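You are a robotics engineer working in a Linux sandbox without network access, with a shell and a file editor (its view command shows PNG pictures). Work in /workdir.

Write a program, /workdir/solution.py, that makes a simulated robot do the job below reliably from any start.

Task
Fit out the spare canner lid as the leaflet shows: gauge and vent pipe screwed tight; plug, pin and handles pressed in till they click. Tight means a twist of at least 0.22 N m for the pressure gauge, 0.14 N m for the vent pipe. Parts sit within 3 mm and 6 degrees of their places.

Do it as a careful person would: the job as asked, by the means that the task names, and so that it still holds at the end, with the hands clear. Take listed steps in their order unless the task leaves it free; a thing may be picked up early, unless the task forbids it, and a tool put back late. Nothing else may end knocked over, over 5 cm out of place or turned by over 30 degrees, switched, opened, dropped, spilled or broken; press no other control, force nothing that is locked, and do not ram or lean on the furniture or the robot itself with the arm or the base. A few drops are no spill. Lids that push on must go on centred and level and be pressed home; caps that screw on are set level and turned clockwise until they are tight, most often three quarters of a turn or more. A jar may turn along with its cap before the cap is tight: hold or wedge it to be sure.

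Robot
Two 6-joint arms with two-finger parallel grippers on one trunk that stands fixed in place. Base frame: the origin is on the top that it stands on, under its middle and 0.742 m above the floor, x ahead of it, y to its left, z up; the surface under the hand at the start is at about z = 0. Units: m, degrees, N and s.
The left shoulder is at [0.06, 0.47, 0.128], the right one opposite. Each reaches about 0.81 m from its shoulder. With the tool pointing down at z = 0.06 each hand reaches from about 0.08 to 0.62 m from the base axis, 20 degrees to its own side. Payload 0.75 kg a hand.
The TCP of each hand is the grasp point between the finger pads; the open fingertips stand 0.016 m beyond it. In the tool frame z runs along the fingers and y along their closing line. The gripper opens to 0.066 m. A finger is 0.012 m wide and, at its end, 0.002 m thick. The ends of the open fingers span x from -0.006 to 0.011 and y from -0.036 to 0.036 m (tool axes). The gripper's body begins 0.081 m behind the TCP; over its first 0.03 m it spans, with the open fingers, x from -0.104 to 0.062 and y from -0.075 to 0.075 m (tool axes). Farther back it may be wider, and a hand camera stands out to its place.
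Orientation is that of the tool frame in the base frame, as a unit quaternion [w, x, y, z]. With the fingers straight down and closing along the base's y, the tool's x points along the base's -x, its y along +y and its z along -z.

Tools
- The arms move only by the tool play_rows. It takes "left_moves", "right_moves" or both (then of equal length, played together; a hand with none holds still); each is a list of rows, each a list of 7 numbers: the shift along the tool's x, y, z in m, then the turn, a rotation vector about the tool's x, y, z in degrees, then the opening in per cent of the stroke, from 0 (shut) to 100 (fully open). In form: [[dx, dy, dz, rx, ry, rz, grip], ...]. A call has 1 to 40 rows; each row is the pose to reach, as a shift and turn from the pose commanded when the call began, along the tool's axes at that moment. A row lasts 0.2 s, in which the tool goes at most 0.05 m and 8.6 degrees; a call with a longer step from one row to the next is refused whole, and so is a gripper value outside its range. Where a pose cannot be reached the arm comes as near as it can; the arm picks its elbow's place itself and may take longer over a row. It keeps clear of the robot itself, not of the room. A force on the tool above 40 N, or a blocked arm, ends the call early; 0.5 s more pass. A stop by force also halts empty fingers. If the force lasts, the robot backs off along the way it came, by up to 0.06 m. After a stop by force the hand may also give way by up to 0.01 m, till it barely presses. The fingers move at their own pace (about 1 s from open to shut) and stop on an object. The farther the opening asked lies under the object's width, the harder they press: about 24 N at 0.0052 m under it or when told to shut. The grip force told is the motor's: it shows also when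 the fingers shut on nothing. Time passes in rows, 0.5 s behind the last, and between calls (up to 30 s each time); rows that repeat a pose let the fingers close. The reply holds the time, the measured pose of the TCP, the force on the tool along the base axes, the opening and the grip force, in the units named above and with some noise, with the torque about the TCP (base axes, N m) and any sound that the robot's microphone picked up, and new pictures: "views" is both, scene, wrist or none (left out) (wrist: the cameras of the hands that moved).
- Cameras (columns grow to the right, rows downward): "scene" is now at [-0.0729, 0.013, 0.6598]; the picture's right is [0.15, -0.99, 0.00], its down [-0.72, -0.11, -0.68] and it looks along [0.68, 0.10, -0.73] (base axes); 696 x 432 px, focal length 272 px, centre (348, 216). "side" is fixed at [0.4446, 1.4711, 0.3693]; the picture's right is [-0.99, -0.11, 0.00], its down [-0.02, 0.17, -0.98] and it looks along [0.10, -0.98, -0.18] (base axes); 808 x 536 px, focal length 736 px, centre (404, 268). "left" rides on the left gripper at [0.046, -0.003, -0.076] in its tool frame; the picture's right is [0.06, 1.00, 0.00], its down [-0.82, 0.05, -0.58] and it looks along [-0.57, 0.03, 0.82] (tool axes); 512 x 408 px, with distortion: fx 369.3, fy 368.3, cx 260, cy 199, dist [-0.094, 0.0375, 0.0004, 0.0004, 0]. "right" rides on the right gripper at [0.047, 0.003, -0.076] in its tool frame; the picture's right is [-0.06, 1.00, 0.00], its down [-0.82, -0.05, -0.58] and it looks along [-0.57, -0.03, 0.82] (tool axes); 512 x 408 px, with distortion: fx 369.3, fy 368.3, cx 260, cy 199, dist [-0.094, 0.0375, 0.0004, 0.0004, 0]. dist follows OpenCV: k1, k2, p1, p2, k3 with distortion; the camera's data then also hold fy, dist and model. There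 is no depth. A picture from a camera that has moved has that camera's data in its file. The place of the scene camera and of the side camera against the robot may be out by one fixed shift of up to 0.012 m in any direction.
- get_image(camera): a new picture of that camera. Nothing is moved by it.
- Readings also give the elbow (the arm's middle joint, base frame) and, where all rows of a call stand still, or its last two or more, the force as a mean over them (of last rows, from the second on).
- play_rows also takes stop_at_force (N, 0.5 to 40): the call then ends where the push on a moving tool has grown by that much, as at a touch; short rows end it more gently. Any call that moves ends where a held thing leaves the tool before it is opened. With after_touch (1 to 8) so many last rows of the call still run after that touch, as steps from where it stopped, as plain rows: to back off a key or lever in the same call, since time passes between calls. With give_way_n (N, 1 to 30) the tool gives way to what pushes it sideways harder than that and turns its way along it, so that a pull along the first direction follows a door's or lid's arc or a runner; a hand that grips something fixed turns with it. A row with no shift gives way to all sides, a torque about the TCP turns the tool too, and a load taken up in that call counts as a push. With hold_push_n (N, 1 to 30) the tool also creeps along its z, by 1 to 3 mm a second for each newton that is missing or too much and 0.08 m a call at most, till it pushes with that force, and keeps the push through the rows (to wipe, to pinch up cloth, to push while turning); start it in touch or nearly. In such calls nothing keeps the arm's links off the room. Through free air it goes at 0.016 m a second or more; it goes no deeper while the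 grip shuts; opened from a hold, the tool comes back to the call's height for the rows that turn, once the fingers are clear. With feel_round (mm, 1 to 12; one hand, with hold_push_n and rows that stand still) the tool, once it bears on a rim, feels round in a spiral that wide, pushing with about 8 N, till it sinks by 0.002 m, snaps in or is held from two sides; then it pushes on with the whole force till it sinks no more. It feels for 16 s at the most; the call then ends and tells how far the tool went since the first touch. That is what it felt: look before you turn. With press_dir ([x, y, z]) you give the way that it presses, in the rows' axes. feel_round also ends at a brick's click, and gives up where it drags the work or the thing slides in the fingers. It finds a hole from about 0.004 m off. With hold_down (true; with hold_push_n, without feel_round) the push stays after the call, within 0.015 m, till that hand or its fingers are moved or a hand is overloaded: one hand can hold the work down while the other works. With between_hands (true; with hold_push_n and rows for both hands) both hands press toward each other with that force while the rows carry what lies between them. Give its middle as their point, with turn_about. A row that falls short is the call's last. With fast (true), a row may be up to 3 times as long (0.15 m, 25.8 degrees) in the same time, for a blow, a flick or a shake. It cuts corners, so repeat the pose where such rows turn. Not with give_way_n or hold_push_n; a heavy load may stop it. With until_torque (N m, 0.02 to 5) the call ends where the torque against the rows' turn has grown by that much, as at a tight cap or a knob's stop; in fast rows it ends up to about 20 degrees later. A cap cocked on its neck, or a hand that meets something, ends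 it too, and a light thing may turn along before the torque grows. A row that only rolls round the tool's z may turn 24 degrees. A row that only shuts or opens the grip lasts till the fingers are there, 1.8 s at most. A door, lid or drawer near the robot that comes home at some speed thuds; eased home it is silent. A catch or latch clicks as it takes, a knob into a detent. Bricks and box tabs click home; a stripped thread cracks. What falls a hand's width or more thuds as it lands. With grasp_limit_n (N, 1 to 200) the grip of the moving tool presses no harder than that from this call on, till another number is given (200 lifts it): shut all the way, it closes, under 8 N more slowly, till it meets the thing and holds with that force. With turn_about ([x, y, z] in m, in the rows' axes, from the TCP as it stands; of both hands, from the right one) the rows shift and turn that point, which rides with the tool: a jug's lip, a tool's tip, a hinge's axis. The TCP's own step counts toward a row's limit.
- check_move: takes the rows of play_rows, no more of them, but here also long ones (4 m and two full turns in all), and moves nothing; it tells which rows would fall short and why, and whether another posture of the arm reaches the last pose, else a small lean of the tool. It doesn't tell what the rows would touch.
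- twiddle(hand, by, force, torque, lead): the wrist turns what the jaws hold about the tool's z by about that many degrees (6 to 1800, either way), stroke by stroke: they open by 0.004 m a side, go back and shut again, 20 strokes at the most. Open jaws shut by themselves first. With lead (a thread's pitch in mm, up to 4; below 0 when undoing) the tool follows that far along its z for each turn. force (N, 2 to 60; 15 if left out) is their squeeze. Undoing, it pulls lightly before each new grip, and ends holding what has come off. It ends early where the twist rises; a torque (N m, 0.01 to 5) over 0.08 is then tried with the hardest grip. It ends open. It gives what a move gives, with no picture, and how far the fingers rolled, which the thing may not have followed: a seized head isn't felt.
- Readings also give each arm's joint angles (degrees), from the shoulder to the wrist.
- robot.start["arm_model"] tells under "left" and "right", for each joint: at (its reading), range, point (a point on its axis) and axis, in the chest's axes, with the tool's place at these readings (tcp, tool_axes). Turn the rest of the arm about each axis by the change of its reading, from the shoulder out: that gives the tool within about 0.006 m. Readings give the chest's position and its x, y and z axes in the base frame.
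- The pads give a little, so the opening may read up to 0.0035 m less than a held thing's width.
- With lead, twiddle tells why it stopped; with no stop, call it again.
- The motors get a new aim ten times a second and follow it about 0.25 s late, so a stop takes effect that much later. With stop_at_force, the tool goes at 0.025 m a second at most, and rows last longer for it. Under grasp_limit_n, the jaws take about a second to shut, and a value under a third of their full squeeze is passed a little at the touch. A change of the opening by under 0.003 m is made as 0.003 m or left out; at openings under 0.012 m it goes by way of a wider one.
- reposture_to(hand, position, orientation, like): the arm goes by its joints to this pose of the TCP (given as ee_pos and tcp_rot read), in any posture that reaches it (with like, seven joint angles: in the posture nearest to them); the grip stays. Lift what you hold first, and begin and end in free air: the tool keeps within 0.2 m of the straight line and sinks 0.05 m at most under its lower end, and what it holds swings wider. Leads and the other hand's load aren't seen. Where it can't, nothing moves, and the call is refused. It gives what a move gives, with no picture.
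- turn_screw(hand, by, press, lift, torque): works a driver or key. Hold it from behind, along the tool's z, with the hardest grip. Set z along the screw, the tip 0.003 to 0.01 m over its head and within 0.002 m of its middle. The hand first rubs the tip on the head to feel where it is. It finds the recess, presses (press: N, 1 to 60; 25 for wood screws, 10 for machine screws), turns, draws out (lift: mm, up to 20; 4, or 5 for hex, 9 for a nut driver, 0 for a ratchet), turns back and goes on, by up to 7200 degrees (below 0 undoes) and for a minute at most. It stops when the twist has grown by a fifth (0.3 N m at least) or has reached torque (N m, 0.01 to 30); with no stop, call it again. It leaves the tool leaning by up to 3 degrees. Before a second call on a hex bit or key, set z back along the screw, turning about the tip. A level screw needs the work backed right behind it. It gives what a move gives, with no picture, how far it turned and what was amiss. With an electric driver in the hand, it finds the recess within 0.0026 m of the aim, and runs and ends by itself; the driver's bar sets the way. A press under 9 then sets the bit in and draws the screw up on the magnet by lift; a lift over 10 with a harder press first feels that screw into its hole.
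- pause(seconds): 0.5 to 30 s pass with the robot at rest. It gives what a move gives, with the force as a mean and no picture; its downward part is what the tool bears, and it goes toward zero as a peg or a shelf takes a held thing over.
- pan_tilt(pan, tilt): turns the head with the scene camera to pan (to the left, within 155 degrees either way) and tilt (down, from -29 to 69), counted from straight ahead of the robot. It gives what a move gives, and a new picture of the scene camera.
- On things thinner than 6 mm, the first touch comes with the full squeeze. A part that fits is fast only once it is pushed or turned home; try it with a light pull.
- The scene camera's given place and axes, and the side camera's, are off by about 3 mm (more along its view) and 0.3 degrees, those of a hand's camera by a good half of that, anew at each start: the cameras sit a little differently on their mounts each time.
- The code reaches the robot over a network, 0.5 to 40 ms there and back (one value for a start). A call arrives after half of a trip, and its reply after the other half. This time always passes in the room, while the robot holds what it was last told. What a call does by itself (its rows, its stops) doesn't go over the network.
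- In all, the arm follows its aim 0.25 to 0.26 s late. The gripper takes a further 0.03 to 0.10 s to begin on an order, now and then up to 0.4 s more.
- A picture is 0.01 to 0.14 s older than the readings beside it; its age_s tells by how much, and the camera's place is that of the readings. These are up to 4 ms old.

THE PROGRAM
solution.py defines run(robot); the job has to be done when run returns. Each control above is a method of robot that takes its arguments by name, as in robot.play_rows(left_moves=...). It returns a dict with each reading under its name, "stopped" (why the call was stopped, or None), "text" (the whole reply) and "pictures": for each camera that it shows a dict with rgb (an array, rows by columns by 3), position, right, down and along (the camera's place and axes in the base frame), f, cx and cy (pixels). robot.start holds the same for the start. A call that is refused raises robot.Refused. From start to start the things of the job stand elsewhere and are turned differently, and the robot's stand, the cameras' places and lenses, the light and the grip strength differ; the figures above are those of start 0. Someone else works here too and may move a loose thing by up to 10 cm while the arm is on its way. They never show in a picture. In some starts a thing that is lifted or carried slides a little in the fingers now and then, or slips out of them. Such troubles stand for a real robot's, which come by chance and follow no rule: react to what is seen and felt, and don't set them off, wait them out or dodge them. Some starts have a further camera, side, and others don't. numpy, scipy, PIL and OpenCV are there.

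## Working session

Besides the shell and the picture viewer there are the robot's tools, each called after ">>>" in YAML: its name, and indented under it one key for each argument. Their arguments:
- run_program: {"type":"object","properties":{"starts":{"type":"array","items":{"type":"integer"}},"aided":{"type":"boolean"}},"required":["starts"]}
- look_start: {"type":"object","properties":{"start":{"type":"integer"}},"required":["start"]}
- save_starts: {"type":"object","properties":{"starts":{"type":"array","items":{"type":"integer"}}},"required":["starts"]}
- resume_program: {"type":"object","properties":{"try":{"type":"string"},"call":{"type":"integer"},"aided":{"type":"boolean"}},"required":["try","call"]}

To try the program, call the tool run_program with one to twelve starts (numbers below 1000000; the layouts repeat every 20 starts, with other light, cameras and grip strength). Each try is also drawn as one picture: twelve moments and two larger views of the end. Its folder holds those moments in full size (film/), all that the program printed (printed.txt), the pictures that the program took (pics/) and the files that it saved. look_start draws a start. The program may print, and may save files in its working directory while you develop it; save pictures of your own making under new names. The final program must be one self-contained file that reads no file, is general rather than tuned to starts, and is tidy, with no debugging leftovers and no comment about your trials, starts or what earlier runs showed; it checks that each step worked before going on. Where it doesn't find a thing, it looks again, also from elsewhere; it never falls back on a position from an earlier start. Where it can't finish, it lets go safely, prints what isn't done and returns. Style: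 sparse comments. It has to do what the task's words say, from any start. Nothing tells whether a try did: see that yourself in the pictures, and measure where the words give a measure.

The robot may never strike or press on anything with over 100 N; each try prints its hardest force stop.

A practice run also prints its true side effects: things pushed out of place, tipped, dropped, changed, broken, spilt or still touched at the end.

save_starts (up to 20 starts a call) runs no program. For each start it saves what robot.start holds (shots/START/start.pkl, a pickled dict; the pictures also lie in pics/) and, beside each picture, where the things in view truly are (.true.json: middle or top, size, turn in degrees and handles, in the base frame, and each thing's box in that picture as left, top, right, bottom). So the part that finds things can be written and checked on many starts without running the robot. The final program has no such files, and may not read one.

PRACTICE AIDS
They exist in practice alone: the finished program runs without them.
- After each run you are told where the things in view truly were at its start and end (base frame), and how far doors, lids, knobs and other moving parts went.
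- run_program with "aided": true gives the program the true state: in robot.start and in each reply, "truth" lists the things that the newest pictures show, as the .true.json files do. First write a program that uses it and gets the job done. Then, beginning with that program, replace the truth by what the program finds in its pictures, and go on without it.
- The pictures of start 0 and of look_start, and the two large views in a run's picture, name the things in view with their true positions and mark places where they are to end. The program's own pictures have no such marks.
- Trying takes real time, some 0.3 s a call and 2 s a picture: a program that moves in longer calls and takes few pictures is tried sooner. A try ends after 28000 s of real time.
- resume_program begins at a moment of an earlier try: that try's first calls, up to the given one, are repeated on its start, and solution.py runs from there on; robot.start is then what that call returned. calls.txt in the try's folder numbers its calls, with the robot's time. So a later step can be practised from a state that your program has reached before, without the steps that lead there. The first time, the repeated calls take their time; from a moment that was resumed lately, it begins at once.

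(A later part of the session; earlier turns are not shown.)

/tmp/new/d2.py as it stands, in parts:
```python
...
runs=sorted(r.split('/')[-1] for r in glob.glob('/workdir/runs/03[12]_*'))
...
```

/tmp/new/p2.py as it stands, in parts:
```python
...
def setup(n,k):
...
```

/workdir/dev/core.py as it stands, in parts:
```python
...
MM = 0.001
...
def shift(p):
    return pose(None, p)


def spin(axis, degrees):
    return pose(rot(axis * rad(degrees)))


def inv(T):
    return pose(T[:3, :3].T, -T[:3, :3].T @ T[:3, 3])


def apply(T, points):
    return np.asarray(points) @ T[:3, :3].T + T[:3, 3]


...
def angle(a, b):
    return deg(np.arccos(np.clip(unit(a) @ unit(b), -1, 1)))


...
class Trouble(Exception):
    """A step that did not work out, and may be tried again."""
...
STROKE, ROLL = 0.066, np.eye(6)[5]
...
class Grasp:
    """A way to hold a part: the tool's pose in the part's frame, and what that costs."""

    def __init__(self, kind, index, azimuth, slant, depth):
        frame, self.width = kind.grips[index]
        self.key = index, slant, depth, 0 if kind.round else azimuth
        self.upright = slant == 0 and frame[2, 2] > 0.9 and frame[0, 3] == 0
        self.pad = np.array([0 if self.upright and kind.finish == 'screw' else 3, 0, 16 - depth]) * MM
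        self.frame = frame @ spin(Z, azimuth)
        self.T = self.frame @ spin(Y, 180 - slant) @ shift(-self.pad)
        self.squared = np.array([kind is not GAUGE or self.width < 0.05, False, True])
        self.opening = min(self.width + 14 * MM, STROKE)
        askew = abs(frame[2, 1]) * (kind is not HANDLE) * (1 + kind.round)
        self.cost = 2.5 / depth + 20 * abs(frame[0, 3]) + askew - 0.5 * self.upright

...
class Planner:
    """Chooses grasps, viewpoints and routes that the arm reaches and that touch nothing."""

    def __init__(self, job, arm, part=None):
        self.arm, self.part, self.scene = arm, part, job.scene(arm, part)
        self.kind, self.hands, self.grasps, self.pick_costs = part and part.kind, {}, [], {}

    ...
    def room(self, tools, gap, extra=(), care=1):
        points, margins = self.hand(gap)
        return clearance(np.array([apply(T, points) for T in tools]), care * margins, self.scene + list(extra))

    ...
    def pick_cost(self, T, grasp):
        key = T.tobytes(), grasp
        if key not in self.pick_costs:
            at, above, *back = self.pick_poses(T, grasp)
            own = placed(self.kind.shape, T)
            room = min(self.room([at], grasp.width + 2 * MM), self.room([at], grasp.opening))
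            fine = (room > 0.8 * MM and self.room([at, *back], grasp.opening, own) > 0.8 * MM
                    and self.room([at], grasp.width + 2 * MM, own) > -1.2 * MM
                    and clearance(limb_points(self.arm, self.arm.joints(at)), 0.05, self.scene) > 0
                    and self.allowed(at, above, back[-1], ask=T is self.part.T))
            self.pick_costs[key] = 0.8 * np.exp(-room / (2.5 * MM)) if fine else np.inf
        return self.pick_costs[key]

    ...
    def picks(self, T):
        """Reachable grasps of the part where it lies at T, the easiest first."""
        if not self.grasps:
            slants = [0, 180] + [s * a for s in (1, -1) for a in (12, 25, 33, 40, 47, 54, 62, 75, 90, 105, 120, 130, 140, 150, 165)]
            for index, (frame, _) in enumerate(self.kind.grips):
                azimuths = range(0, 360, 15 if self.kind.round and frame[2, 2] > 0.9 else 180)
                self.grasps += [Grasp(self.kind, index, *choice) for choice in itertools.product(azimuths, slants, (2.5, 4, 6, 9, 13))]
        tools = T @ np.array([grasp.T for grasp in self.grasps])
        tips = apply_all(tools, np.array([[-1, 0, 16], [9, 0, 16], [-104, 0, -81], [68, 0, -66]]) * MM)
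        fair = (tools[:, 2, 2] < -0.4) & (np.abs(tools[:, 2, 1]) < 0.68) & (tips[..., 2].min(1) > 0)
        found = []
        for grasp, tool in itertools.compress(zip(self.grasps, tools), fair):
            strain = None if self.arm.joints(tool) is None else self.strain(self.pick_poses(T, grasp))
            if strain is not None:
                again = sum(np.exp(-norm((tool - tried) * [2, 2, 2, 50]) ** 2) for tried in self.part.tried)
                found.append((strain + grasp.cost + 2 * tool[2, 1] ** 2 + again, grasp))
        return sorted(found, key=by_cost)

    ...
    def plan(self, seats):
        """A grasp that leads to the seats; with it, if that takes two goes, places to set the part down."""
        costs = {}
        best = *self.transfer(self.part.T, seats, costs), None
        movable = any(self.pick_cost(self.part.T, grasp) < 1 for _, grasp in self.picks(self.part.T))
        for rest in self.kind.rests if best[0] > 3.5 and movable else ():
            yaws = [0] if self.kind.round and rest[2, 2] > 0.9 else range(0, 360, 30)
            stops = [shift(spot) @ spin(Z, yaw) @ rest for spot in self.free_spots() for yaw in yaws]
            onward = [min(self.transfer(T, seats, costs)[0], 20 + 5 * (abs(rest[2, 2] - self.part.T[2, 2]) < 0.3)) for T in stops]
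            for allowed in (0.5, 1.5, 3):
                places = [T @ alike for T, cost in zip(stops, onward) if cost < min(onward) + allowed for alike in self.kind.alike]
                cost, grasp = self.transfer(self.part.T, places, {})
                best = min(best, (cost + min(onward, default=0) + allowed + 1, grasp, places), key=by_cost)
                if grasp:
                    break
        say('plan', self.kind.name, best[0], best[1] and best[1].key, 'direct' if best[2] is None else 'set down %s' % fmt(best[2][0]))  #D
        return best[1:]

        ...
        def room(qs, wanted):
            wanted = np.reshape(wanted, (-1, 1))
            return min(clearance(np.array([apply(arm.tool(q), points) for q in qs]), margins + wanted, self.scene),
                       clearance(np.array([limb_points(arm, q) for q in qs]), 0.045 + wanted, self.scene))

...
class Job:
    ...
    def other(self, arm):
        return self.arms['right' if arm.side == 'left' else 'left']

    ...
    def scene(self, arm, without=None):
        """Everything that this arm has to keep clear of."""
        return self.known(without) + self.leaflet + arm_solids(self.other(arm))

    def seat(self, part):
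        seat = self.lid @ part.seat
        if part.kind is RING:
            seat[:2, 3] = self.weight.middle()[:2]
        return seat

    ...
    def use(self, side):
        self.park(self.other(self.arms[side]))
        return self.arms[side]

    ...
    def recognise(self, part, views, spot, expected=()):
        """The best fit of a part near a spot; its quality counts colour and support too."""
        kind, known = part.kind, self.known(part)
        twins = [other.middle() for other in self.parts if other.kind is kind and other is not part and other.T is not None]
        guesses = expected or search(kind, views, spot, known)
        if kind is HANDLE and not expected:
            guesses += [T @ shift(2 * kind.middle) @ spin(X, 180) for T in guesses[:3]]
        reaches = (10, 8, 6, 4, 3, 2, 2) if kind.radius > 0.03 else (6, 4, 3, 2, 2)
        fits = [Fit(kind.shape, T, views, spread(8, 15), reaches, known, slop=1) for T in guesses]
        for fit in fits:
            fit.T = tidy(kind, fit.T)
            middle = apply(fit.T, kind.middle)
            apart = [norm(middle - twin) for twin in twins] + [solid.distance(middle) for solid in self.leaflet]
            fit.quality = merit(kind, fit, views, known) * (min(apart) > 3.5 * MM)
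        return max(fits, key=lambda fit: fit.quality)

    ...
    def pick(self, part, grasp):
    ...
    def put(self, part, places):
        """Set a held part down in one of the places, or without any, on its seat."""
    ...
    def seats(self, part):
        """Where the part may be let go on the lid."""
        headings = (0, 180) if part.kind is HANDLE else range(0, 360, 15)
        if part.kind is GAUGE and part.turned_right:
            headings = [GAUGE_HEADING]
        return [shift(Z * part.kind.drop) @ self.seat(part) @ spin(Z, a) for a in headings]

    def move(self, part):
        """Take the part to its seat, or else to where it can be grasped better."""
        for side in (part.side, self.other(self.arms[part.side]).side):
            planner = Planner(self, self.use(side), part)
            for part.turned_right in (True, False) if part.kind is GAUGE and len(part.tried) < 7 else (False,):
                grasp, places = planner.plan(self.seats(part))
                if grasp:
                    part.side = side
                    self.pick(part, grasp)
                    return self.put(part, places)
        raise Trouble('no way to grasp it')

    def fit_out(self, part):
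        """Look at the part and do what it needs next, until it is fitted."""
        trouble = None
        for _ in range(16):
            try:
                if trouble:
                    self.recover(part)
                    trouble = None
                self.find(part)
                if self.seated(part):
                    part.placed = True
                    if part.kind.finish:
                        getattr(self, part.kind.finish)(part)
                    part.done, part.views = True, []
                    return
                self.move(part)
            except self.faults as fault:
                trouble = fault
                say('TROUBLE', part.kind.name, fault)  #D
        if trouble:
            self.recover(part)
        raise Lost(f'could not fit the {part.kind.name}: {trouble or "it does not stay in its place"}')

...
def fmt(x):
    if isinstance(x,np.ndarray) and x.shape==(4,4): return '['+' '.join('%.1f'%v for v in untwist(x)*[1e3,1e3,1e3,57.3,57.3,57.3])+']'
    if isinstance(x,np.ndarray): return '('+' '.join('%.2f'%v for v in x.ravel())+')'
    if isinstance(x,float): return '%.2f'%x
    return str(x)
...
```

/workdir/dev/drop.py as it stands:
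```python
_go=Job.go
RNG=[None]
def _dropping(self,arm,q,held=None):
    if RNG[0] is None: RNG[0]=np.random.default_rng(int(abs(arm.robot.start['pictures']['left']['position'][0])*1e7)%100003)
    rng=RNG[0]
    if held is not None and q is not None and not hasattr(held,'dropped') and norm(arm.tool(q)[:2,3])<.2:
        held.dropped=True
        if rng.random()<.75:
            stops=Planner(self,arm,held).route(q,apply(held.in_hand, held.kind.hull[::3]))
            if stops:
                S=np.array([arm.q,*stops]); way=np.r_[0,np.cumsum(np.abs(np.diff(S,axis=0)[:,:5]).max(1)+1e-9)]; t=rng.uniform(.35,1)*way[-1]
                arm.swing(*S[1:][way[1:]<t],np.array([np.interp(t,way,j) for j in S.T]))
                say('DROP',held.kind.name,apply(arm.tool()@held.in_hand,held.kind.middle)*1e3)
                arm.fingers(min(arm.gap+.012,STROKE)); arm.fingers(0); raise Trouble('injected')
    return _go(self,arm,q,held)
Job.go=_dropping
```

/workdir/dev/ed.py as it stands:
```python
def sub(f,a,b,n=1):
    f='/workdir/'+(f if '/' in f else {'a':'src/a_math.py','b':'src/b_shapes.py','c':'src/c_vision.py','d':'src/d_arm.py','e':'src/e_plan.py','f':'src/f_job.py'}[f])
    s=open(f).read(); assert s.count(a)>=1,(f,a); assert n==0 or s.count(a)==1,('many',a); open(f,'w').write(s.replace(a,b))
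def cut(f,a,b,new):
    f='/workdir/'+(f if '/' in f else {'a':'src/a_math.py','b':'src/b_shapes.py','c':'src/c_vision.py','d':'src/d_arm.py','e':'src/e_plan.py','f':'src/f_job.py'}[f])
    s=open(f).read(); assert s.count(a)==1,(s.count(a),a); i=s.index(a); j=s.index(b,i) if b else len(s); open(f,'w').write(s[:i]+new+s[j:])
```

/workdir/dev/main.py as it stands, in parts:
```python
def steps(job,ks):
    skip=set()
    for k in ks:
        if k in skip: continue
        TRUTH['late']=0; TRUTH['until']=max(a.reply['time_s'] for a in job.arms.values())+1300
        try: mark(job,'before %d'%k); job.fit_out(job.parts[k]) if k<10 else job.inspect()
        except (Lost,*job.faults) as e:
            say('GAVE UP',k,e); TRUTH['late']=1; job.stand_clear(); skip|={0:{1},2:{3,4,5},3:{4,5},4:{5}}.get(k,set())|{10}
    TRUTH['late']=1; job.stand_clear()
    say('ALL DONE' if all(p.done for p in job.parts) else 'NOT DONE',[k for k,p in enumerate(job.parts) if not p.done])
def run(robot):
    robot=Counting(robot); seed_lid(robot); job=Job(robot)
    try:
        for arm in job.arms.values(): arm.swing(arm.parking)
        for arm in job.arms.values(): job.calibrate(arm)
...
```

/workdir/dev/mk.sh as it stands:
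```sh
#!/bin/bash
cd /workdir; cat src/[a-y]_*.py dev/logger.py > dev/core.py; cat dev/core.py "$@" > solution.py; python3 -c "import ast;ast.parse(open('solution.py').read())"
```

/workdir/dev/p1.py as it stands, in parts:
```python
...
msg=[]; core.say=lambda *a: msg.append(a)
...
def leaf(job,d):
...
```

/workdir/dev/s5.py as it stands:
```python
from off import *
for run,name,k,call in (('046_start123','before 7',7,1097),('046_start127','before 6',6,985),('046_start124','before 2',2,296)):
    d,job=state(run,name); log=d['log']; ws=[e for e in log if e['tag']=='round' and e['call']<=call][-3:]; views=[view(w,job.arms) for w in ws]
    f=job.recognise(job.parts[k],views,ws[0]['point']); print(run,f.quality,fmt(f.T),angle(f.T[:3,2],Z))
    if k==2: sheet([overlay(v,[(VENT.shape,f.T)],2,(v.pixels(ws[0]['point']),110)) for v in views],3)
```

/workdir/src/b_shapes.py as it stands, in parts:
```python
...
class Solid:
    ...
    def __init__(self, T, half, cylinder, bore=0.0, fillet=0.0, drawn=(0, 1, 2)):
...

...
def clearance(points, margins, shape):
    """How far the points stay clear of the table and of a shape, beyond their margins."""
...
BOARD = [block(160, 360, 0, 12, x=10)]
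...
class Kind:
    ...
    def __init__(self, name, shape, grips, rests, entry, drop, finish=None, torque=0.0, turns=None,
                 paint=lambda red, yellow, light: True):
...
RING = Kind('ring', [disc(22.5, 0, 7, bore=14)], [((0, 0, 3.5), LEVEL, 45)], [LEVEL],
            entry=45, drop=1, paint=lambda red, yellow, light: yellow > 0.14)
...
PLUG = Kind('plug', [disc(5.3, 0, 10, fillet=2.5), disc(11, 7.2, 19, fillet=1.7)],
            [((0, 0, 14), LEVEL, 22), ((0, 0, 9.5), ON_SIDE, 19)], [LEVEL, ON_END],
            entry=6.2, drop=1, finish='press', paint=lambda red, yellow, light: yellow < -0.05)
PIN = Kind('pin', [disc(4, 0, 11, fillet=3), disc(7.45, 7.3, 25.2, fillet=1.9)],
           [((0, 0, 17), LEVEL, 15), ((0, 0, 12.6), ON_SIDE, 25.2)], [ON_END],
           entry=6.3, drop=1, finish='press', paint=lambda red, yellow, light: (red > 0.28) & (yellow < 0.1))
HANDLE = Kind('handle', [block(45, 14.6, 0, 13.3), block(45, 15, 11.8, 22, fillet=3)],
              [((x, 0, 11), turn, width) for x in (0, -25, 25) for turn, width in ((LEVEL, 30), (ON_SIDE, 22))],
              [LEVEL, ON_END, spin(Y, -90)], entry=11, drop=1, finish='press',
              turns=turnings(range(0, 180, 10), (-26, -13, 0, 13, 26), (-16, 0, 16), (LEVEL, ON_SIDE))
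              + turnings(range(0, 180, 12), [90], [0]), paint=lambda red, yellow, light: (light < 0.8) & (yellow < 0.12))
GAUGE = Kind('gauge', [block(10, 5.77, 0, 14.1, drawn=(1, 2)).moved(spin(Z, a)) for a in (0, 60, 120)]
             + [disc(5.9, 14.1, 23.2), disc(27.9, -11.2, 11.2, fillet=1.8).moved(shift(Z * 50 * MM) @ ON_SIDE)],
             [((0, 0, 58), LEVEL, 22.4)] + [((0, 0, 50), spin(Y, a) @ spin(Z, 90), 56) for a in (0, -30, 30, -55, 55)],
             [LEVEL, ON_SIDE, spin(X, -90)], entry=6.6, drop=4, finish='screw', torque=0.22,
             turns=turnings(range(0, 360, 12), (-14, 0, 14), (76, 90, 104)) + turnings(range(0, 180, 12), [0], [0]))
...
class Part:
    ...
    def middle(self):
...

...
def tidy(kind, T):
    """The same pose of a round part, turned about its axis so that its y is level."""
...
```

```bash
cd /workdir; PYTHONPATH=dev python3 - <<'E'
from ed import *
sub('f','''        if kind is HANDLE and not expected:
            guesses += [T @ shift(2 * kind.middle) @ spin(X, 180) for T in guesses[:3]]''','''        if kind in (HANDLE, PLUG, PIN) and not expected:
            head = kind.grips[0][0]
            guesses += [T @ head @ spin(X, 180) @ inv(head) for T in guesses[:3]]''')
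sub('e','''    def __init__(self, kind, index, azimuth, slant, depth):''','''    def __init__(self, kind, index, azimuth, slant, depth, spare=14):''')
sub('e','self.opening = min(self.width + 14 * MM, STROKE)','self.opening = min(self.width + spare * MM, STROKE)')
sub('e','''    def __init__(self, job, arm, part=None):
        self.arm, self.part, self.scene = arm, part, job.scene(arm, part)
''','''    def __init__(self, job, arm, part=None, cramped=False):
        self.arm, self.part, self.scene = arm, part, job.scene(arm, part)
        self.spare, self.least_room = (7, -0.8 * MM) if cramped else (14, 0.8 * MM)
''')
sub('e','fine = (room > 0.8 * MM and self.room([at, *back], grasp.opening, own) > 0.8 * MM','fine = (room > self.least_room and self.room([at, *back], grasp.opening, own) > self.least_room')
sub('e','self.pick_costs[key] = 0.8 * np.exp(-room / (2.5 * MM)) if fine else np.inf','self.pick_costs[key] = 0.8 * np.exp(-room / (2.5 * MM)) if fine else np.inf')
sub('e','movable = any(self.pick_cost(self.part.T, grasp) < 1 for _, grasp in self.picks(self.part.T))','movable = any(self.pick_cost(self.part.T, grasp) < np.inf for _, grasp in self.picks(self.part.T))')
sub('e','[Grasp(self.kind, index, *choice) for choice','[Grasp(self.kind, index, *choice, self.spare) for choice')
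E
dev/mk.sh dev/main.py; cd dev; python3 s5.py; cat p2.py | head -30; cat > s6.py <<'E'
from rp import *
def hugging(job,p,rng):
    known=[s for s in job.known(p)+job.leaflet if s not in BOARD]; k=p.kind; g=1 if p.side=='left' else -1
    rests=[r for r in k.rests if not(k is HANDLE and abs(r[2,0])>.5 or k is GAUGE and r[2,2]>.9)]; R=spin(Z,rng.uniform(0,360))@rests[rng.integers(len(rests))]
    a=rng.uniform(20,160) if rng.random()<.5 else rng.uniform(60,120); u=apply(spin(Z,g*a),X)
    if rng.random()<.2:
        for _ in range(50):
            T=shift(apply(spin(Z,g*rng.uniform(0,180)),X)*rng.uniform(.02,.09)+Z*.0528)@R
            if clearance(apply(T,k.hull)+Z*.002,0,known)>.001: return T
    for r in np.arange(.135,.3,.001):
        T=shift(u*r+Z*.012)@R
        if clearance(apply(T,k.hull)+Z*.0015,0,known)>.001: return shift(u*rng.uniform(0,.006))@T
if __name__=='__main__':
  rng=np.random.default_rng(int(sys.argv[1])); t00=time.time()
  while time.time()-t00<float(sys.argv[2]):
    run=runs[rng.integers(len(runs))]; k=int(rng.choice([0,1,2,3,4,5,6,7,8])); n=int(run[9:])
    d,job,p,*_=setup(n,k); leaf(job,d); T=hugging(job,p,rng); t0=time.time()
    if T is None: continue
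    p.T=tidy(p.kind,T); a=job.arms[p.side]; a.q=a.parking; out=''
    for cramped in (False,True):
        g,pl=Planner(job,a,p,cramped).plan(job.seats(p)); out+=' %.1f'%msg[-1][2]
        if g: break
    print(n,k,p.kind.name[:4],fmt(apply(T,p.kind.middle)*1e3),'%.0f'%angle(T[:3,2],Z),out,'%.0fs'%(time.time()-t0),flush=True)
    if not g: pickle.dump((n,k,T),open('/tmp/hug_%d_%d_%d.pkl'%(n,k,rng.integers(1000)),'wb'))
E
(OMP_NUM_THREADS=1 python3 s6.py 1 420 > /tmp/h1.txt &  OMP_NUM_THREADS=1 python3 s6.py 2 420 > /tmp/h2.txt; wait); cat /tmp/h[12].txt | wc -l; cat /tmp/h[12].txt | grep inf | sort -k3,3
```

```text
046_start123 0.8642835401772582 [-11.0 -50.8 77.8 84.6 -158.7 0.2] 179.78092581595055
046_start127 0.8922813479643333 [-34.1 -40.5 71.4 155.9 -89.5 0.8] 179.429135264127
046_start124 0.007343730521690001 [3.8 -4.3 43.3 -9.0 -22.5 -43.0] 23.695587638620772
from off import *
import core
from d2 import runs
OUT={**pickle.load(open('/tmp/close0.pkl','rb')),**pickle.load(open('/tmp/close1.pkl','rb'))}
def setup(n,k):
    run=[r for r in runs if int(r[9:])==n][0]
    d,arms=load(run); job=Job(Fake(d['start'])); job.arms=arms
    for a in arms.values(): a.q=a.parking
    for i,p in enumerate(job.parts):
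        if (run,i) in OUT:
            p.T=OUT[run,i][0]
            if p.kind is HANDLE and p.T[2,2]<-.5: p.T=p.T@shift(2*p.kind.middle)@spin(X,180)
            p.T=tidy(p.kind,p.T)
        else: p.T=shift(p.holder[0]-p.kind.middle)
        if i<k: p.T=job.seat(p)@spin(Z,-90*(p.kind is GAUGE)); p.done=p.placed=True
    p=job.parts[k]; seats=[shift(Z*p.kind.drop)@job.seat(p)@spin(Z,y) for y in range(0,360,180 if p.kind is HANDLE else 15)]
    return d,job,p,arms[p.side],seats
if __name__=='__main__':
  for n,k in ((32,7),(22,7)):
    d,job,p,a,seats=setup(n,k); g,places=Planner(job,a,p).plan(seats); pl=Planner(job,a,p); c,place=pl.best_place(places,g)
    a.q=a.joints(shift(Z*.035)@p.T@g.T); a.gap=g.width; goal=a.joints(shift(Z*(p.kind.entry+.02))@place@g.T); load_=apply(inv(g.T),p.kind.hull[::3])
    print(deg(a.q),deg(goal),pl.route(goal,load_) is not None)
    for qq in np.linspace(a.q,goal,6): print(worst(pl,qq,a.gap,load_))
  for n,k in ((25,2),(27,2),(33,1),(39,1),(35,9),(21,9)):
    d,job,p,a,seats=setup(n,k); pl=Planner(job,a,p); picks=pl.picks(p.T); print(n,p.kind.name,fmt(p.T),'base',fmt(a.base),len(picks))
    ok=[(g.key,round(c,1)) for c,g in picks if pl.pick_cost(p.T,g)<9]; print(' ok',len(ok),ok[:12])
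    rs=sorted(((pl.room([p.T@g.T],g.opening),i) for i,(c,g) in enumerate(picks)),reverse=True)[:4]
    for r,i in rs: print('  ',picks[i][1].key,worst(pl,a.joints(p.T@picks[i][1].T),picks[i][1].opening))
32
27 7 pin (96.88 -112.96 19.00) 90  inf 4.3 54s
30 7 pin (-52.35 -147.78 19.00) 90  inf 4.3 67s
38 7 pin (16.12 -38.97 59.80) 90  inf 4.5 84s
36 4 ring (-55.03 152.96 15.50) 0  inf 1.3 15s
```

```bash
cd /workdir; PYTHONPATH=dev python3 - <<'E'
from ed import *
cut('f','''        for side in (part.side, self.other(self.arms[part.side]).side):
            planner''','''    def fit_out''','''        for side, cramped in itertools.product((part.side, self.other(self.arms[part.side]).side), (False, True)):
            planner = Planner(self, self.use(side), part, cramped)
            for part.turned_right in (True, False) if part.kind is GAUGE and len(part.tried) < 7 else (False,):
                grasp, places = planner.plan(self.seats(part))
                if grasp:
                    part.side = side
                    self.pick(part, grasp)
                    return self.put(part, places)
        part.duds, part.T, part.placed = [part.middle()], None, False
        raise Trouble('no way to grasp it')

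''')
E
grep -B3 -A8 "it has moved" runs/046_start1{20,23,31}/log.txt | grep "examine\|pre \|TROUBLE" | cut -c15-190
```

```text
120/log.txt-221|695|509 pre 0.27 183 0.58 [1.7 0.2 0.6 0.2 -2.2 -0.9] [-0.3 -0.2 -0.0 -0.2 0.1 -0.6]
120/log.txt:221|695|509 TROUBLE gauge it has moved
120/log.txt-229|718|533 examine gauge 3 (0.75) (198.18 -253.59 16.77) true-est (-0.18 0.59 -0.77) tilt 88/88.1 yaw 3.0
120/log.txt-287|810|581 pre 0.25 227 0.56 [0.4 -1.2 -1.1 0.1 0.3 2.0] [0.3 -0.1 -0.3 0.1 0.2 0.3]
120/log.txt:287|810|581 TROUBLE gauge it has moved
120/log.txt-294|836|602 examine gauge 3 (0.75) (198.37 -250.69 12.35) true-est (0.63 0.69 -1.35) tilt 90/90.6 yaw 4.0
120/log.txt-491|951|659 pre 0.67 373 0.73 [-0.2 -0.1 0.6 0.4 -0.3 0.7] [0.3 0.0 -0.1 0.3 -0.2 0.6]
120/log.txt-573|1148|763 pre 0.24 226 0.53 [1.7 -0.4 1.5 -2.1 -1.3 0.2] [0.3 0.4 -0.1 0.3 0.2 -0.0]
120/log.txt:573|1148|763 TROUBLE gauge it has moved
120/log.txt-580|1174|783 examine gauge 3 (0.69) (42.00 -441.53 12.14) true-est (-0.00 0.53 -1.14) tilt 90/90.6 yaw 45.0
120/log.txt-610|1259|830 pre 0.63 192 0.66 [-0.4 0.8 -0.5 2.7 0.0 1.7] [-0.0 -0.3 -0.0 0.2 -0.0 0.3]
120/log.txt-1657|3374|2515 examine handle 3 (0.76) (-219.50 158.60 45.07) true-est (-0.50 0.40 -0.07) tilt 90/89.8 yaw 90.0
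120/log.txt-1671|3390|2535 pre 0.21 247 0.53 [0.7 0.6 -0.5 0.6 -0.8 -1.3] [0.1 0.4 -0.3 -0.1 0.0 -0.0]
120/log.txt:1671|3390|2535 TROUBLE handle it has moved
120/log.txt-1680|3413|2559 examine handle 3 (0.76) (-219.65 155.77 44.11) true-est (-0.35 0.23 0.89) tilt 90/90.0 yaw 94.0
120/log.txt-1692|3426|2573 pre 0.85 246 0.79 [0.1 0.6 -0.4 0.2 -0.3 0.1] [-0.2 0.5 -0.7 0.1 -0.0 0.0]
123/log.txt-1404|3787|2872 examine handle 3 (0.72) (-21.94 209.19 25.11) true-est (-0.06 -0.19 -2.11) tilt 180/5.0 yaw 71.0
123/log.txt-1407|3797|2884 pre 0.72 203 0.67 [-0.6 -1.5 6.1 -5.8 -3.4 -0.9] [0.3 -0.1 -0.3 0.0 -0.4 -0.2]
123/log.txt:1407|3797|2884 TROUBLE handle it has moved
123/log.txt-1415|3813|2899 examine handle 3 (0.69) (-22.72 208.91 23.04) true-est (0.72 0.09 -0.04) tilt 180/177.0 yaw 71.0
123/log.txt-2027|3989|2981 pre 0.92 234 0.85 [1.0 0.3 -1.2 -2.8 0.7 0.1] [1.0 -0.3 -0.7 -2.4 0.8 0.4]
131/log.txt-1007|2957|2297 examine handle 3 (0.80) (-90.38 259.02 22.44) true-est (0.38 0.98 0.56) tilt 0/4.4 yaw -90.0
131/log.txt-1010|2969|2313 pre 0.80 148 0.71 [1.3 -0.5 -4.7 -4.5 1.6 0.8] [0.1 0.0 -0.5 -0.5 -0.4 0.2]
131/log.txt:1010|2969|2313 TROUBLE handle it has moved
131/log.txt-1018|2990|2328 examine handle 3 (0.79) (-89.61 259.22 22.67) true-est (-0.39 0.78 0.33) tilt 0/1.9 yaw -90.0
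131/log.txt-1021|3002|2340 pre 0.91 107 0.72 [-1.6 0.4 -4.8 -0.8 -1.3 0.1] [-0.3 0.2 -2.0 -0.4 -0.1 0.0]
131/log.txt:1021|3002|2340 TROUBLE handle it has moved
131/log.txt-1029|3021|2357 examine handle 3 (0.78) (-89.56 259.91 23.08) true-est (-0.44 0.09 -0.08) tilt 0/0.7 yaw -90.0
131/log.txt-1032|3030|2367 pre 0.82 264 0.80 [-0.2 0.6 0.4 1.0 0.2 0.3] [-0.2 -0.1 0.1 0.4 0.0 0.1]
131/log.txt-1043|3045|2382 TROUBLE handle injected
```

```bash
cd /workdir; PYTHONPATH=dev python3 - <<'E'
from ed import *
sub('f','''        if part.kind is RING:
            seat[:2, 3]''','''        if part.kind is RING and self.weight.done:
            seat[:2, 3]''')
E
sed -i 's/rng.random()<.75/rng.random()<.6/' dev/drop.py; dev/mk.sh dev/drop.py dev/main.py; rm -rf /tmp/src_047; cp -r src /tmp/src_047
```

```text
(no output)
```

>>> run_program:
  starts: [122,125,128,130,132,133,134,135,136,137,138,139]
  aided: true

```text
start 122: the program did not end by itself; ended at 910 s after 606 calls; force stops 0; side effects: none; picture: runs/047_start122/film.png
truly, at the start (base frame, m): gauge washer middle [0.345, -0.315, 0.022], turned -90.0 degrees; regulator weight middle [0.353, 0.298, 0.037], turned 14.0 degrees; weight ring middle [0.27, 0.23, 0.024], turned -90.0 degrees; weight ring middle [0.27, 0.315, 0.024], turned -90.0 degrees; pressure gauge middle [0.414, -0.383, 0.019], turned 54.0 degrees; vent pipe middle [0.381, 0.375, 0.014], turned 158.0 degrees; safety plug middle [0.367, -0.207, 0.022], turned -97.0 degrees; lock pin middle [0.452, -0.235, 0.008], turned 104.0 degrees; lid handle middle [0.103, 0.273, 0.023], turned 131.0 degrees; lid handle middle [0.154, -0.339, 0.023], turned -117.0 degrees; spare canner lid middle [0.245, -0.005, 0.042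], turned -90.0 degrees; canner board middle [0.255, -0.005, 0.016], turned -90.0 degrees; canner leaflet middle [0.538, 0.199, 0.133], turned -90.0 degrees
truly, at the end (base frame, m): gauge washer middle [0.245, -0.005, 0.058], turned -38.0 degrees; regulator weight middle [0.353, 0.298, 0.037], turned 14.0 degrees; weight ring middle [0.27, 0.23, 0.024], turned -90.0 degrees; weight ring middle [0.27, 0.315, 0.024], turned -90.0 degrees; pressure gauge middle [0.358, -0.122, 0.04], turned 88.0 degrees; vent pipe middle [0.381, 0.375, 0.014], turned 158.0 degrees; safety plug middle [0.435, -0.271, 0.01], turned -122.0 degrees; lock pin middle [0.45, -0.228, 0.008], turned -75.0 degrees; lid handle middle [0.103, 0.273, 0.023], turned 131.0 degrees; lid handle middle [0.154, -0.339, 0.023], turned -117.0 degrees; canner leaflet middle [0.538, 0.199, 0.133], turned -90.0 degrees
65|265|204 TROUBLE washer injected
488|795|481 TROUBLE gauge injected

start 125: the simulator could not run this start; take another

start 128: the program ran to its end; ended at 3116 s after 1317 calls; force stops 0; side effects: none; picture: runs/047_start128/film.png
truly, at the start (base frame, m): gauge washer middle [0.445, -0.315, 0.022], turned -90.0 degrees; regulator weight middle [0.468, 0.404, 0.015], turned -157.0 degrees; weight ring middle [0.37, 0.23, 0.024], turned -90.0 degrees; weight ring middle [0.37, 0.315, 0.024], turned -90.0 degrees; pressure gauge middle [0.541, -0.097, 0.016], turned -32.0 degrees; vent pipe middle [0.241, 0.213, 0.026], turned 107.0 degrees; safety plug middle [0.532, -0.241, 0.01], turned -45.0 degrees; lock pin middle [0.477, -0.358, 0.02], turned -141.0 degrees; lid handle middle [0.237, 0.387, 0.015], turned -135.0 degrees; lid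 handle middle [0.282, -0.379, 0.02], turned 176.0 degrees; spare canner lid middle [0.345, -0.005, 0.042], turned -90.0 degrees; canner board middle [0.355, -0.005, 0.016], turned -90.0 degrees; canner leaflet middle [0.636, 0.232, 0.133], turned -90.0 degrees
truly, at the end (base frame, m): gauge washer middle [0.344, -0.006, 0.058], turned -54.0 degrees; regulator weight middle [0.345, 0.067, 0.098], turned -84.0 degrees; weight ring middle [0.346, 0.066, 0.081], turned -46.0 degrees; weight ring middle [0.346, 0.067, 0.088], turned -132.0 degrees; pressure gauge middle [0.345, -0.006, 0.099], turned -103.0 degrees; vent pipe middle [0.345, 0.066, 0.075], turned -38.0 degrees; safety plug middle [0.344, -0.078, 0.064], turned 90.0 degrees; lock pin middle [0.273, -0.005, 0.067], turned -63.0 degrees; lid handle middle [0.346, 0.154, 0.039], turned -90.0 degrees; lid handle middle [0.344, -0.166, 0.039], turned 89.0 degrees
362|904|629 TROUBLE vent pipe injected
544|1491|1030 TROUBLE weight injected
580|1925|1168 TROUBLE weight missed
728|2452|1546 TROUBLE ring injected
887|3384|2033 TROUBLE plug injected
1186|4329|2764 TROUBLE handle it is sliding out of the fingers
1211|4386|2825 TROUBLE handle injected
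1317|4675|3116 ALL DONE []

start 130: the program ran to its end; ended at 2699 s after 1067 calls; force stops 0; side effects: none; picture: runs/047_start130/film.png
truly, at the start (base frame, m): gauge washer middle [0.445, -0.365, 0.022], turned -90.0 degrees; regulator weight middle [0.284, 0.291, 0.037], turned 132.0 degrees; weight ring middle [0.37, 0.18, 0.024], turned -90.0 degrees; weight ring middle [0.37, 0.265, 0.024], turned -90.0 degrees; pressure gauge middle [0.406, -0.323, 0.023], turned -32.0 degrees; vent pipe middle [0.453, 0.261, 0.026], turned -171.0 degrees; safety plug middle [0.495, -0.383, 0.022], turned -144.0 degrees; lock pin middle [0.497, -0.272, 0.02], turned -144.0 degrees; lid handle middle [0.189, 0.171, 0.022], turned 67.0 degrees; lid handle middle [0.224, -0.365, 0.023], turned 57.0 degrees; spare canner lid middle [0.345, -0.055, 0.042], turned -90.0 degrees; canner board middle [0.355, -0.055, 0.016], turned -90.0 degrees; canner leaflet middle [0.633, 0.162, 0.133], turned -89.0 degrees
truly, at the end (base frame, m): gauge washer middle [0.345, -0.055, 0.058], turned -97.0 degrees; regulator weight middle [0.346, 0.017, 0.098], turned 109.0 degrees; weight ring middle [0.347, 0.017, 0.081], turned -82.0 degrees; weight ring middle [0.345, 0.016, 0.088], turned 108.0 degrees; pressure gauge middle [0.345, -0.055, 0.099], turned -89.0 degrees; vent pipe middle [0.346, 0.017, 0.075], turned 48.0 degrees; safety plug middle [0.345, -0.127, 0.064], turned -80.0 degrees; lock pin middle [0.273, -0.055, 0.067], turned 151.0 degrees; lid handle middle [0.346, 0.105, 0.039], turned 90.0 degrees; lid handle middle [0.345, -0.215, 0.039], turned 90.0 degrees
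65|270|198 TROUBLE washer injected
338|1176|785 TROUBLE vent pipe injected
583|1991|1288 TROUBLE ring injected
685|2416|1583 TROUBLE ring injected
785|2840|1890 TROUBLE plug injected
909|3526|2274 TROUBLE handle injected
1067|3981|2699 ALL DONE []

start 132: the simulator could not run this start; take another

start 133: the simulator could not run this start; take another

start 134: the program ran to its end; ended at 3536 s after 1985 calls; force stops 0; side effects: none; picture: runs/047_start134/film.png
truly, at the start (base frame, m): gauge washer middle [0.345, -0.315, 0.022], turned -90.0 degrees; regulator weight middle [0.187, 0.391, 0.015], turned 0.0 degrees; weight ring middle [0.27, 0.23, 0.024], turned -90.0 degrees; weight ring middle [0.27, 0.315, 0.024], turned -90.0 degrees; pressure gauge middle [0.293, -0.376, 0.02], turned 93.0 degrees; vent pipe middle [0.355, 0.23, 0.032], turned -90.0 degrees; safety plug middle [0.395, -0.263, 0.022], turned -121.0 degrees; lock pin middle [0.425, -0.244, 0.013], turned -51.0 degrees; lid handle middle [0.098, 0.276, 0.023], turned -177.0 degrees; lid handle middle [0.12, -0.249, 0.023], turned 16.0 degrees; spare canner lid middle [0.245, -0.005, 0.042], turned -90.0 degrees; canner board middle [0.255, -0.005, 0.016], turned -90.0 degrees; canner leaflet middle [0.533, 0.194, 0.133], turned -88.0 degrees
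truly, at the end (base frame, m): gauge washer middle [0.244, -0.004, 0.058], turned -34.0 degrees; regulator weight middle [0.245, 0.068, 0.098], turned 37.0 degrees; weight ring middle [0.245, 0.067, 0.081], turned -152.0 degrees; weight ring middle [0.245, 0.068, 0.088], turned 126.0 degrees; pressure gauge middle [0.245, -0.005, 0.099], turned -90.0 degrees; vent pipe middle [0.245, 0.067, 0.075], turned 98.0 degrees; safety plug middle [0.245, -0.077, 0.064], turned -90.0 degrees; lock pin middle [0.173, -0.004, 0.067], turned -98.0 degrees; lid handle middle [0.245, 0.155, 0.039], turned 90.0 degrees; lid handle middle [0.245, -0.165, 0.039], turned -90.0 degrees; canner leaflet middle [0.533, 0.194, 0.133], turned -88.0 degrees
69|367|220 TROUBLE washer injected
281|1198|755 TROUBLE vent pipe injected
730|2857|1641 TROUBLE weight stopped in row 6 (left hand): the held thing left the tool; t
843|3525|1924 TROUBLE ring injected
937|3831|2207 TROUBLE ring injected
1376|4677|2923 TROUBLE handle injected
1985|5545|3536 ALL DONE []

start 135: the program ran to its end; ended at 4055 s after 1604 calls; force stops 0; side effects: cn lock on the floor; picture: runs/047_start135/film.png
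truly, at the start (base frame, m): gauge washer middle [0.445, -0.315, 0.022], turned -90.0 degrees; regulator weight middle [0.486, 0.376, 0.031], turned 63.0 degrees; weight ring middle [0.37, 0.23, 0.024], turned -90.0 degrees; weight ring middle [0.37, 0.315, 0.024], turned -90.0 degrees; pressure gauge middle [0.406, -0.23, 0.023], turned 40.0 degrees; vent pipe middle [0.267, 0.345, 0.026], turned 133.0 degrees; safety plug middle [0.395, -0.381, 0.01], turned -144.0 degrees; lock pin middle [0.436, -0.361, 0.02], turned -92.0 degrees; lid handle middle [0.451, 0.267, 0.023], turned -87.0 degrees; lid handle middle [0.183, -0.324, 0.017], turned 0.0 degrees; spare canner lid middle [0.345, -0.005, 0.042], turned -90.0 degrees; canner board middle [0.355, -0.005, 0.016], turned -90.0 degrees; canner leaflet middle [0.638, 0.211, 0.133], turned -90.0 degrees
truly, at the end (base frame, m): gauge washer middle [0.346, -0.004, 0.058], turned -68.0 degrees; regulator weight middle [0.347, 0.068, 0.098], turned -82.0 degrees; weight ring middle [0.347, 0.068, 0.081], turned -157.0 degrees; weight ring middle [0.348, 0.068, 0.088], turned -155.0 degrees; pressure gauge middle [0.346, -0.004, 0.099], turned -90.0 degrees; vent pipe middle [0.347, 0.068, 0.075], turned -89.0 degrees; safety plug middle [0.345, -0.076, 0.064], turned 35.0 degrees; lock pin middle [-0.134, -0.694, -0.734], turned -141.0 degrees; lid handle middle [0.348, 0.156, 0.039], turned 90.0 degrees; lid handle middle [0.344, -0.164, 0.039], turned 90.0 degrees
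258|839|507 TROUBLE gauge injected
626|2289|1388 TROUBLE weight injected
796|2980|1961 TROUBLE plug injected
923|3653|2330 TROUBLE pin injected
1143|4490|3210 GAVE UP 7 cannot find the pin
1169|4563|3305 TROUBLE handle injected
1206|4667|3422 TROUBLE handle missed
1409|4974|3579 TROUBLE handle missed
1430|5114|3649 TROUBLE handle something is in the way
1535|5431|3910 TROUBLE handle it has moved
1604|5591|4055 NOT DONE [7]

start 136: the program ran to its end; ended at 3364 s after 1518 calls; force stops 0; side effects: none; picture: runs/047_start136/film.png
truly, at the start (base frame, m): gauge washer middle [0.345, -0.315, 0.022], turned -90.0 degrees; regulator weight middle [0.369, 0.261, 0.037], turned 148.0 degrees; weight ring middle [0.27, 0.23, 0.024], turned -90.0 degrees; weight ring middle [0.27, 0.315, 0.024], turned -90.0 degrees; pressure gauge middle [0.374, -0.375, 0.02], turned -64.0 degrees; vent pipe middle [0.382, 0.392, 0.014], turned -41.0 degrees; safety plug middle [0.355, -0.231, 0.022], turned 111.0 degrees; lock pin middle [0.319, -0.418, 0.008], turned -11.0 degrees; lid handle middle [0.083, 0.259, 0.02], turned -159.0 degrees; lid handle middle [0.218, -0.282, 0.023], turned -155.0 degrees; spare canner lid middle [0.245, -0.005, 0.042], turned -90.0 degrees; canner board middle [0.255, -0.005, 0.016], turned -90.0 degrees; canner leaflet middle [0.531, 0.185, 0.133], turned -92.0 degrees
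truly, at the end (base frame, m): gauge washer middle [0.246, -0.004, 0.058], turned -38.0 degrees; regulator weight middle [0.245, 0.068, 0.098], turned 150.0 degrees; weight ring middle [0.245, 0.067, 0.088], turned 168.0 degrees; weight ring middle [0.245, 0.067, 0.081], turned -158.0 degrees; pressure gauge middle [0.245, -0.005, 0.099], turned -90.0 degrees; vent pipe middle [0.245, 0.067, 0.075], turned -4.0 degrees; safety plug middle [0.245, -0.077, 0.064], turned 123.0 degrees; lock pin middle [0.173, -0.004, 0.067], turned 3.0 degrees; lid handle middle [0.246, 0.155, 0.039], turned 90.0 degrees; lid handle middle [0.245, -0.165, 0.039], turned 90.0 degrees; canner leaflet middle [0.531, 0.185, 0.133], turned -92.0 degrees
67|270|208 TROUBLE washer injected
690|2282|1292 TROUBLE weight injected
733|2554|1482 TROUBLE ring injected
768|2867|1651 TROUBLE ring stopped in row 6 (left hand): the held thing left the tool; the
882|3616|2018 TROUBLE ring injected
928|3888|2212 TROUBLE plug injected
1101|4212|2517 TROUBLE pin injected
1320|4561|2848 TROUBLE handle injected
1425|4819|3114 TROUBLE handle injected
1518|5047|3364 ALL DONE []

start 137: the program ran to its end; ended at 2964 s after 1151 calls; force stops 0; side effects: none; picture: runs/047_start137/film.png
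truly, at the start (base frame, m): gauge washer middle [0.445, -0.315, 0.022], turned -90.0 degrees; regulator weight middle [0.486, 0.333, 0.037], turned 64.0 degrees; weight ring middle [0.37, 0.23, 0.024], turned -90.0 degrees; weight ring middle [0.37, 0.315, 0.024], turned -90.0 degrees; pressure gauge middle [0.402, -0.23, 0.023], turned 59.0 degrees; vent pipe middle [0.24, 0.317, 0.026], turned -119.0 degrees; safety plug middle [0.507, -0.221, 0.022], turned 81.0 degrees; lock pin middle [0.348, -0.391, 0.013], turned -79.0 degrees; lid handle middle [0.4, 0.391, 0.011], turned -102.0 degrees; lid handle middle [0.308, -0.277, 0.023], turned -115.0 degrees; spare canner lid middle [0.345, -0.005, 0.042], turned -90.0 degrees; canner board middle [0.355, -0.005, 0.016], turned -90.0 degrees; canner leaflet middle [0.63, 0.183, 0.133], turned -89.0 degrees
truly, at the end (base frame, m): gauge washer middle [0.344, -0.005, 0.058], turned -48.0 degrees; regulator weight middle [0.344, 0.067, 0.098], turned 53.0 degrees; weight ring middle [0.345, 0.066, 0.081], turned -146.0 degrees; weight ring middle [0.344, 0.068, 0.088], turned -58.0 degrees; pressure gauge middle [0.344, -0.006, 0.099], turned -108.0 degrees; vent pipe middle [0.344, 0.066, 0.075], turned 42.0 degrees; safety plug middle [0.344, -0.078, 0.064], turned -60.0 degrees; lock pin middle [0.272, -0.006, 0.067], turned -14.0 degrees; lid handle middle [0.344, 0.154, 0.039], turned -89.0 degrees; lid handle middle [0.345, -0.166, 0.039], turned -90.0 degrees
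70|322|210 TROUBLE washer injected
201|795|476 TROUBLE gauge injected
665|2489|1522 TROUBLE ring injected
756|2824|1822 TROUBLE plug injected
893|3562|2263 TROUBLE pin injected
1151|4333|2964 ALL DONE []

start 138: the program ran to its end; ended at 3470 s after 2018 calls; force stops 0; side effects: none; picture: runs/047_start138/film.png
truly, at the start (base frame, m): gauge washer middle [0.345, -0.315, 0.022], turned -90.0 degrees; regulator weight middle [0.344, 0.399, 0.015], turned -3.0 degrees; weight ring middle [0.27, 0.23, 0.024], turned -90.0 degrees; weight ring middle [0.27, 0.315, 0.024], turned -90.0 degrees; pressure gauge middle [0.425, -0.117, 0.021], turned 74.0 degrees; vent pipe middle [0.206, 0.228, 0.026], turned -153.0 degrees; safety plug middle [0.379, -0.414, 0.01], turned -27.0 degrees; lock pin middle [0.384, -0.253, 0.02], turned 19.0 degrees; lid handle middle [0.176, 0.372, 0.019], turned 118.0 degrees; lid handle middle [0.186, -0.234, 0.023], turned 77.0 degrees; spare canner lid middle [0.245, -0.005, 0.042], turned -90.0 degrees; canner board middle [0.255, -0.005, 0.016], turned -90.0 degrees; canner leaflet middle [0.525, 0.215, 0.133], turned -90.0 degrees
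truly, at the end (base frame, m): gauge washer middle [0.246, -0.004, 0.058], turned -42.0 degrees; regulator weight middle [0.246, 0.067, 0.098], turned 168.0 degrees; weight ring middle [0.245, 0.067, 0.081], turned -97.0 degrees; weight ring middle [0.246, 0.067, 0.088], turned 106.0 degrees; pressure gauge middle [0.245, -0.005, 0.099], turned -90.0 degrees; vent pipe middle [0.246, 0.067, 0.075], turned 23.0 degrees; safety plug middle [0.245, -0.077, 0.064], turned 27.0 degrees; lock pin middle [0.173, -0.004, 0.067], turned -167.0 degrees; lid handle middle [0.246, 0.155, 0.039], turned 90.0 degrees; lid handle middle [0.245, -0.165, 0.039], turned -90.0 degrees; canner leaflet middle [0.525, 0.215, 0.133], turned -90.0 degrees
405|656|403 TROUBLE gauge injected
877|1502|948 TROUBLE vent pipe stopped in row 3 (left hand): the held thing left the tool;
899|1616|1002 TROUBLE vent pipe injected
1120|2737|1583 TROUBLE weight injected
1229|3559|1948 TROUBLE ring injected
1327|3913|2219 TROUBLE ring injected
1628|4488|2762 TROUBLE pin injected
1922|4926|3189 TROUBLE handle injected
2018|5216|3470 ALL DONE []

start 139: the program ran to its end; ended at 3412 s after 1278 calls; force stops 0; side effects: none; picture: runs/047_start139/film.png
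truly, at the start (base frame, m): gauge washer middle [0.445, -0.315, 0.022], turned -90.0 degrees; regulator weight middle [0.44, 0.354, 0.037], turned -25.0 degrees; weight ring middle [0.37, 0.23, 0.024], turned -90.0 degrees; weight ring middle [0.37, 0.315, 0.024], turned -90.0 degrees; pressure gauge middle [0.555, -0.062, 0.011], turned 135.0 degrees; vent pipe middle [0.217, 0.317, 0.026], turned 67.0 degrees; safety plug middle [0.428, -0.396, 0.01], turned 105.0 degrees; lock pin middle [0.5, -0.261, 0.02], turned 101.0 degrees; lid handle middle [0.298, 0.304, 0.023], turned -169.0 degrees; lid handle middle [0.294, -0.306, 0.023], turned 148.0 degrees; spare canner lid middle [0.345, -0.005, 0.042], turned -90.0 degrees; canner board middle [0.355, -0.005, 0.016], turned -90.0 degrees; canner leaflet middle [0.636, 0.231, 0.133], turned -90.0 degrees
truly, at the end (base frame, m): gauge washer middle [0.345, -0.003, 0.058], turned -84.0 degrees; regulator weight middle [0.346, 0.069, 0.098], turned 32.0 degrees; weight ring middle [0.346, 0.069, 0.081], turned -76.0 degrees; weight ring middle [0.346, 0.069, 0.088], turned -75.0 degrees; pressure gauge middle [0.346, -0.003, 0.099], turned -92.0 degrees; vent pipe middle [0.346, 0.069, 0.075], turned 116.0 degrees; safety plug middle [0.345, -0.075, 0.064], turned 158.0 degrees; lock pin middle [0.274, -0.003, 0.067], turned -39.0 degrees; lid handle middle [0.347, 0.157, 0.039], turned -90.0 degrees; lid handle middle [0.345, -0.163, 0.039], turned 90.0 degrees
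360|1182|733 TROUBLE vent pipe injected
544|1882|1143 TROUBLE weight injected
630|2249|1447 TROUBLE ring injected
722|2611|1741 TROUBLE ring injected
893|3428|2235 TROUBLE pin injected
1029|3856|2632 TROUBLE handle injected
1117|4100|2878 TROUBLE handle injected
1148|4217|2997 TROUBLE handle it has moved
1278|4652|3412 ALL DONE []
```

```bash
cd /workdir; ls -la runs/047_start122 runs/047_start125 runs/047_start132 runs/047_start133 2>&1 | head -50; tail -20 runs/047_start122/printed.txt; tail -12 runs/047_start122/log.txt | cut -c1-200; tail -3 runs/047_start122/calls.txt; free -m; dmesg 2>/dev/null | tail -20; ps aux --sort=-rss | head -8 | cut -c1-200
```

```text
runs/047_start122:
total 1828
drwxr-xr-x   4 agent agent    4096 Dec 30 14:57 .
drwxr-xr-x 128 agent agent    4096 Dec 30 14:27 ..
-rw-r--r--   1 agent agent   13525 Jan  1  1970 calls.txt
drwxr-xr-x   2 agent agent    4096 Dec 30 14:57 film
-rw-r--r--   1 agent agent 1711448 Jan  1  1970 film.png
-rw-r--r--   1 agent agent   11251 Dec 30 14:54 log.txt
drwxr-xr-x   2 agent agent   12288 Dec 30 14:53 pics
-rw-r--r--   1 agent agent      70 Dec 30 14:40 printed.txt
-rw-r--r--   1 agent agent  100005 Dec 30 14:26 solution.py

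runs/047_start125:
total 184
drwxr-xr-x   4 agent agent   4096 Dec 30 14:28 .
drwxr-xr-x 128 agent agent   4096 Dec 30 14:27 ..
drwxr-xr-x   2 agent agent  40960 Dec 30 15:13 .link
-rw-r--r--   1 agent agent  15196 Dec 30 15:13 log.txt
drwxr-xr-x   2 agent agent  12288 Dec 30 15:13 pics
-rw-r--r--   1 agent agent    112 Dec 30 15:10 printed.txt
-rw-r--r--   1 agent agent 100005 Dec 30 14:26 solution.py

runs/047_start132:
total 192
drwxr-xr-x   4 agent agent   4096 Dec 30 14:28 .
drwxr-xr-x 128 agent agent   4096 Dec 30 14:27 ..
drwxr-xr-x   2 agent agent  36864 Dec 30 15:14 .link
-rw-r--r--   1 agent agent  20636 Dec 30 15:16 log.txt
drwxr-xr-x   2 agent agent  12288 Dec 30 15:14 pics
-rw-r--r--   1 agent agent    149 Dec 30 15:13 printed.txt
-rw-r--r--   1 agent agent 100005 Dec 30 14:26 solution.py

runs/047_start133:
total 188
drwxr-xr-x   4 agent agent   4096 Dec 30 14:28 .
drwxr-xr-x 128 agent agent   4096 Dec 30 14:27 ..
drwxr-xr-x   2 agent agent  36864 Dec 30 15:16 .link
-rw-r--r--   1 agent agent  20335 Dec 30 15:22 log.txt
drwxr-xr-x   2 agent agent  12288 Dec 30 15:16 pics
-rw-r--r--   1 agent agent    112 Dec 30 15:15 printed.txt
-rw-r--r--   1 agent agent 100005 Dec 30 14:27 solution.py
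65|265|204 TROUBLE washer injected
488|795|481 TROUBLE gauge injected
565|1463|788 examine gauge 3 (0.19) (-141.18 277.51 30.98) true-est (254.18 -394.51 9.02) tilt 94/92.1 yaw 88.0
606|1581|910   suspect plug (190.73 -266.32 8.96) 3 0.73 (191.61 -266.42 9.34)
606|1581|910 sight plug (0.73) (191.61 -266.42 9.34)
606|1586|910   suspect pin (205.32 -222.96 7.93) 3 0.72 (205.48 -223.35 8.23)
606|1586|910 sight pin (0.72) (205.48 -223.35 8.23)
606|1596|910   suspect handle (-92.15 -336.47 22.02) 1 0.64 (-90.05 -334.72 24.33)
606|1613|910   suspect handle (-367.00 -493.00 20.00) 2 0.49 (-394.07 -473.25 36.14)
606|1626|910   suspect handle (109.00 -617.00 20.00) 3 0.47 (93.29 -612.94 20.49)
606|1638|910   suspect handle (-79.00 -345.00 20.00) 2 0.82 (-90.23 -334.87 23.65)
606|1638|910 sight handle (0.82 0.64 0.49) (-90.23 -334.87 23.65)
606|1650|910   suspect gauge (147.52 -185.81 20.00) 3 0.22 (122.62 -163.19 25.81)
606|1665|910   suspect gauge (-0.28 -0.55 99.34) 3 0.25 (-0.09 -4.79 92.71)
604 904.8 s play_rows
605 909.6 s play_rows
606 910.3 s play_rows
               total        used        free      shared  buff/cache   available
Mem:            3984         300        3755          13         104        3684
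Swap:              0           0           0
USER       PID %CPU %MEM    VSZ   RSS TTY      STAT START   TIME COMMAND
root         1  0.5  0.3  67460 14436 ?        S<Ll Dec29   7:01 /process_api --firecracker-init --addr 0.0.0.0:2024 --max-ws-buffer-size 32768 --block-local-connections --log-vsock-port 5002 --contro
agent    29159  0.0  0.1   7112  4232 ?        R    17:07   0:00 ps aux --sort=-rss
agent    29161  0.0  0.0   7696  3408 ?        S    17:07   0:00 cut -c1-200
agent    29160  0.0  0.0   7696  3304 ?        S    17:07   0:00 head -8
agent      433  0.0  0.0   5984  3232 ?        Ss   Dec29   0:00 bash /dev/fd/3
agent    29146  0.0  0.0   5984  3224 ?        S    17:07   0:00 bash /dev/fd/3
```

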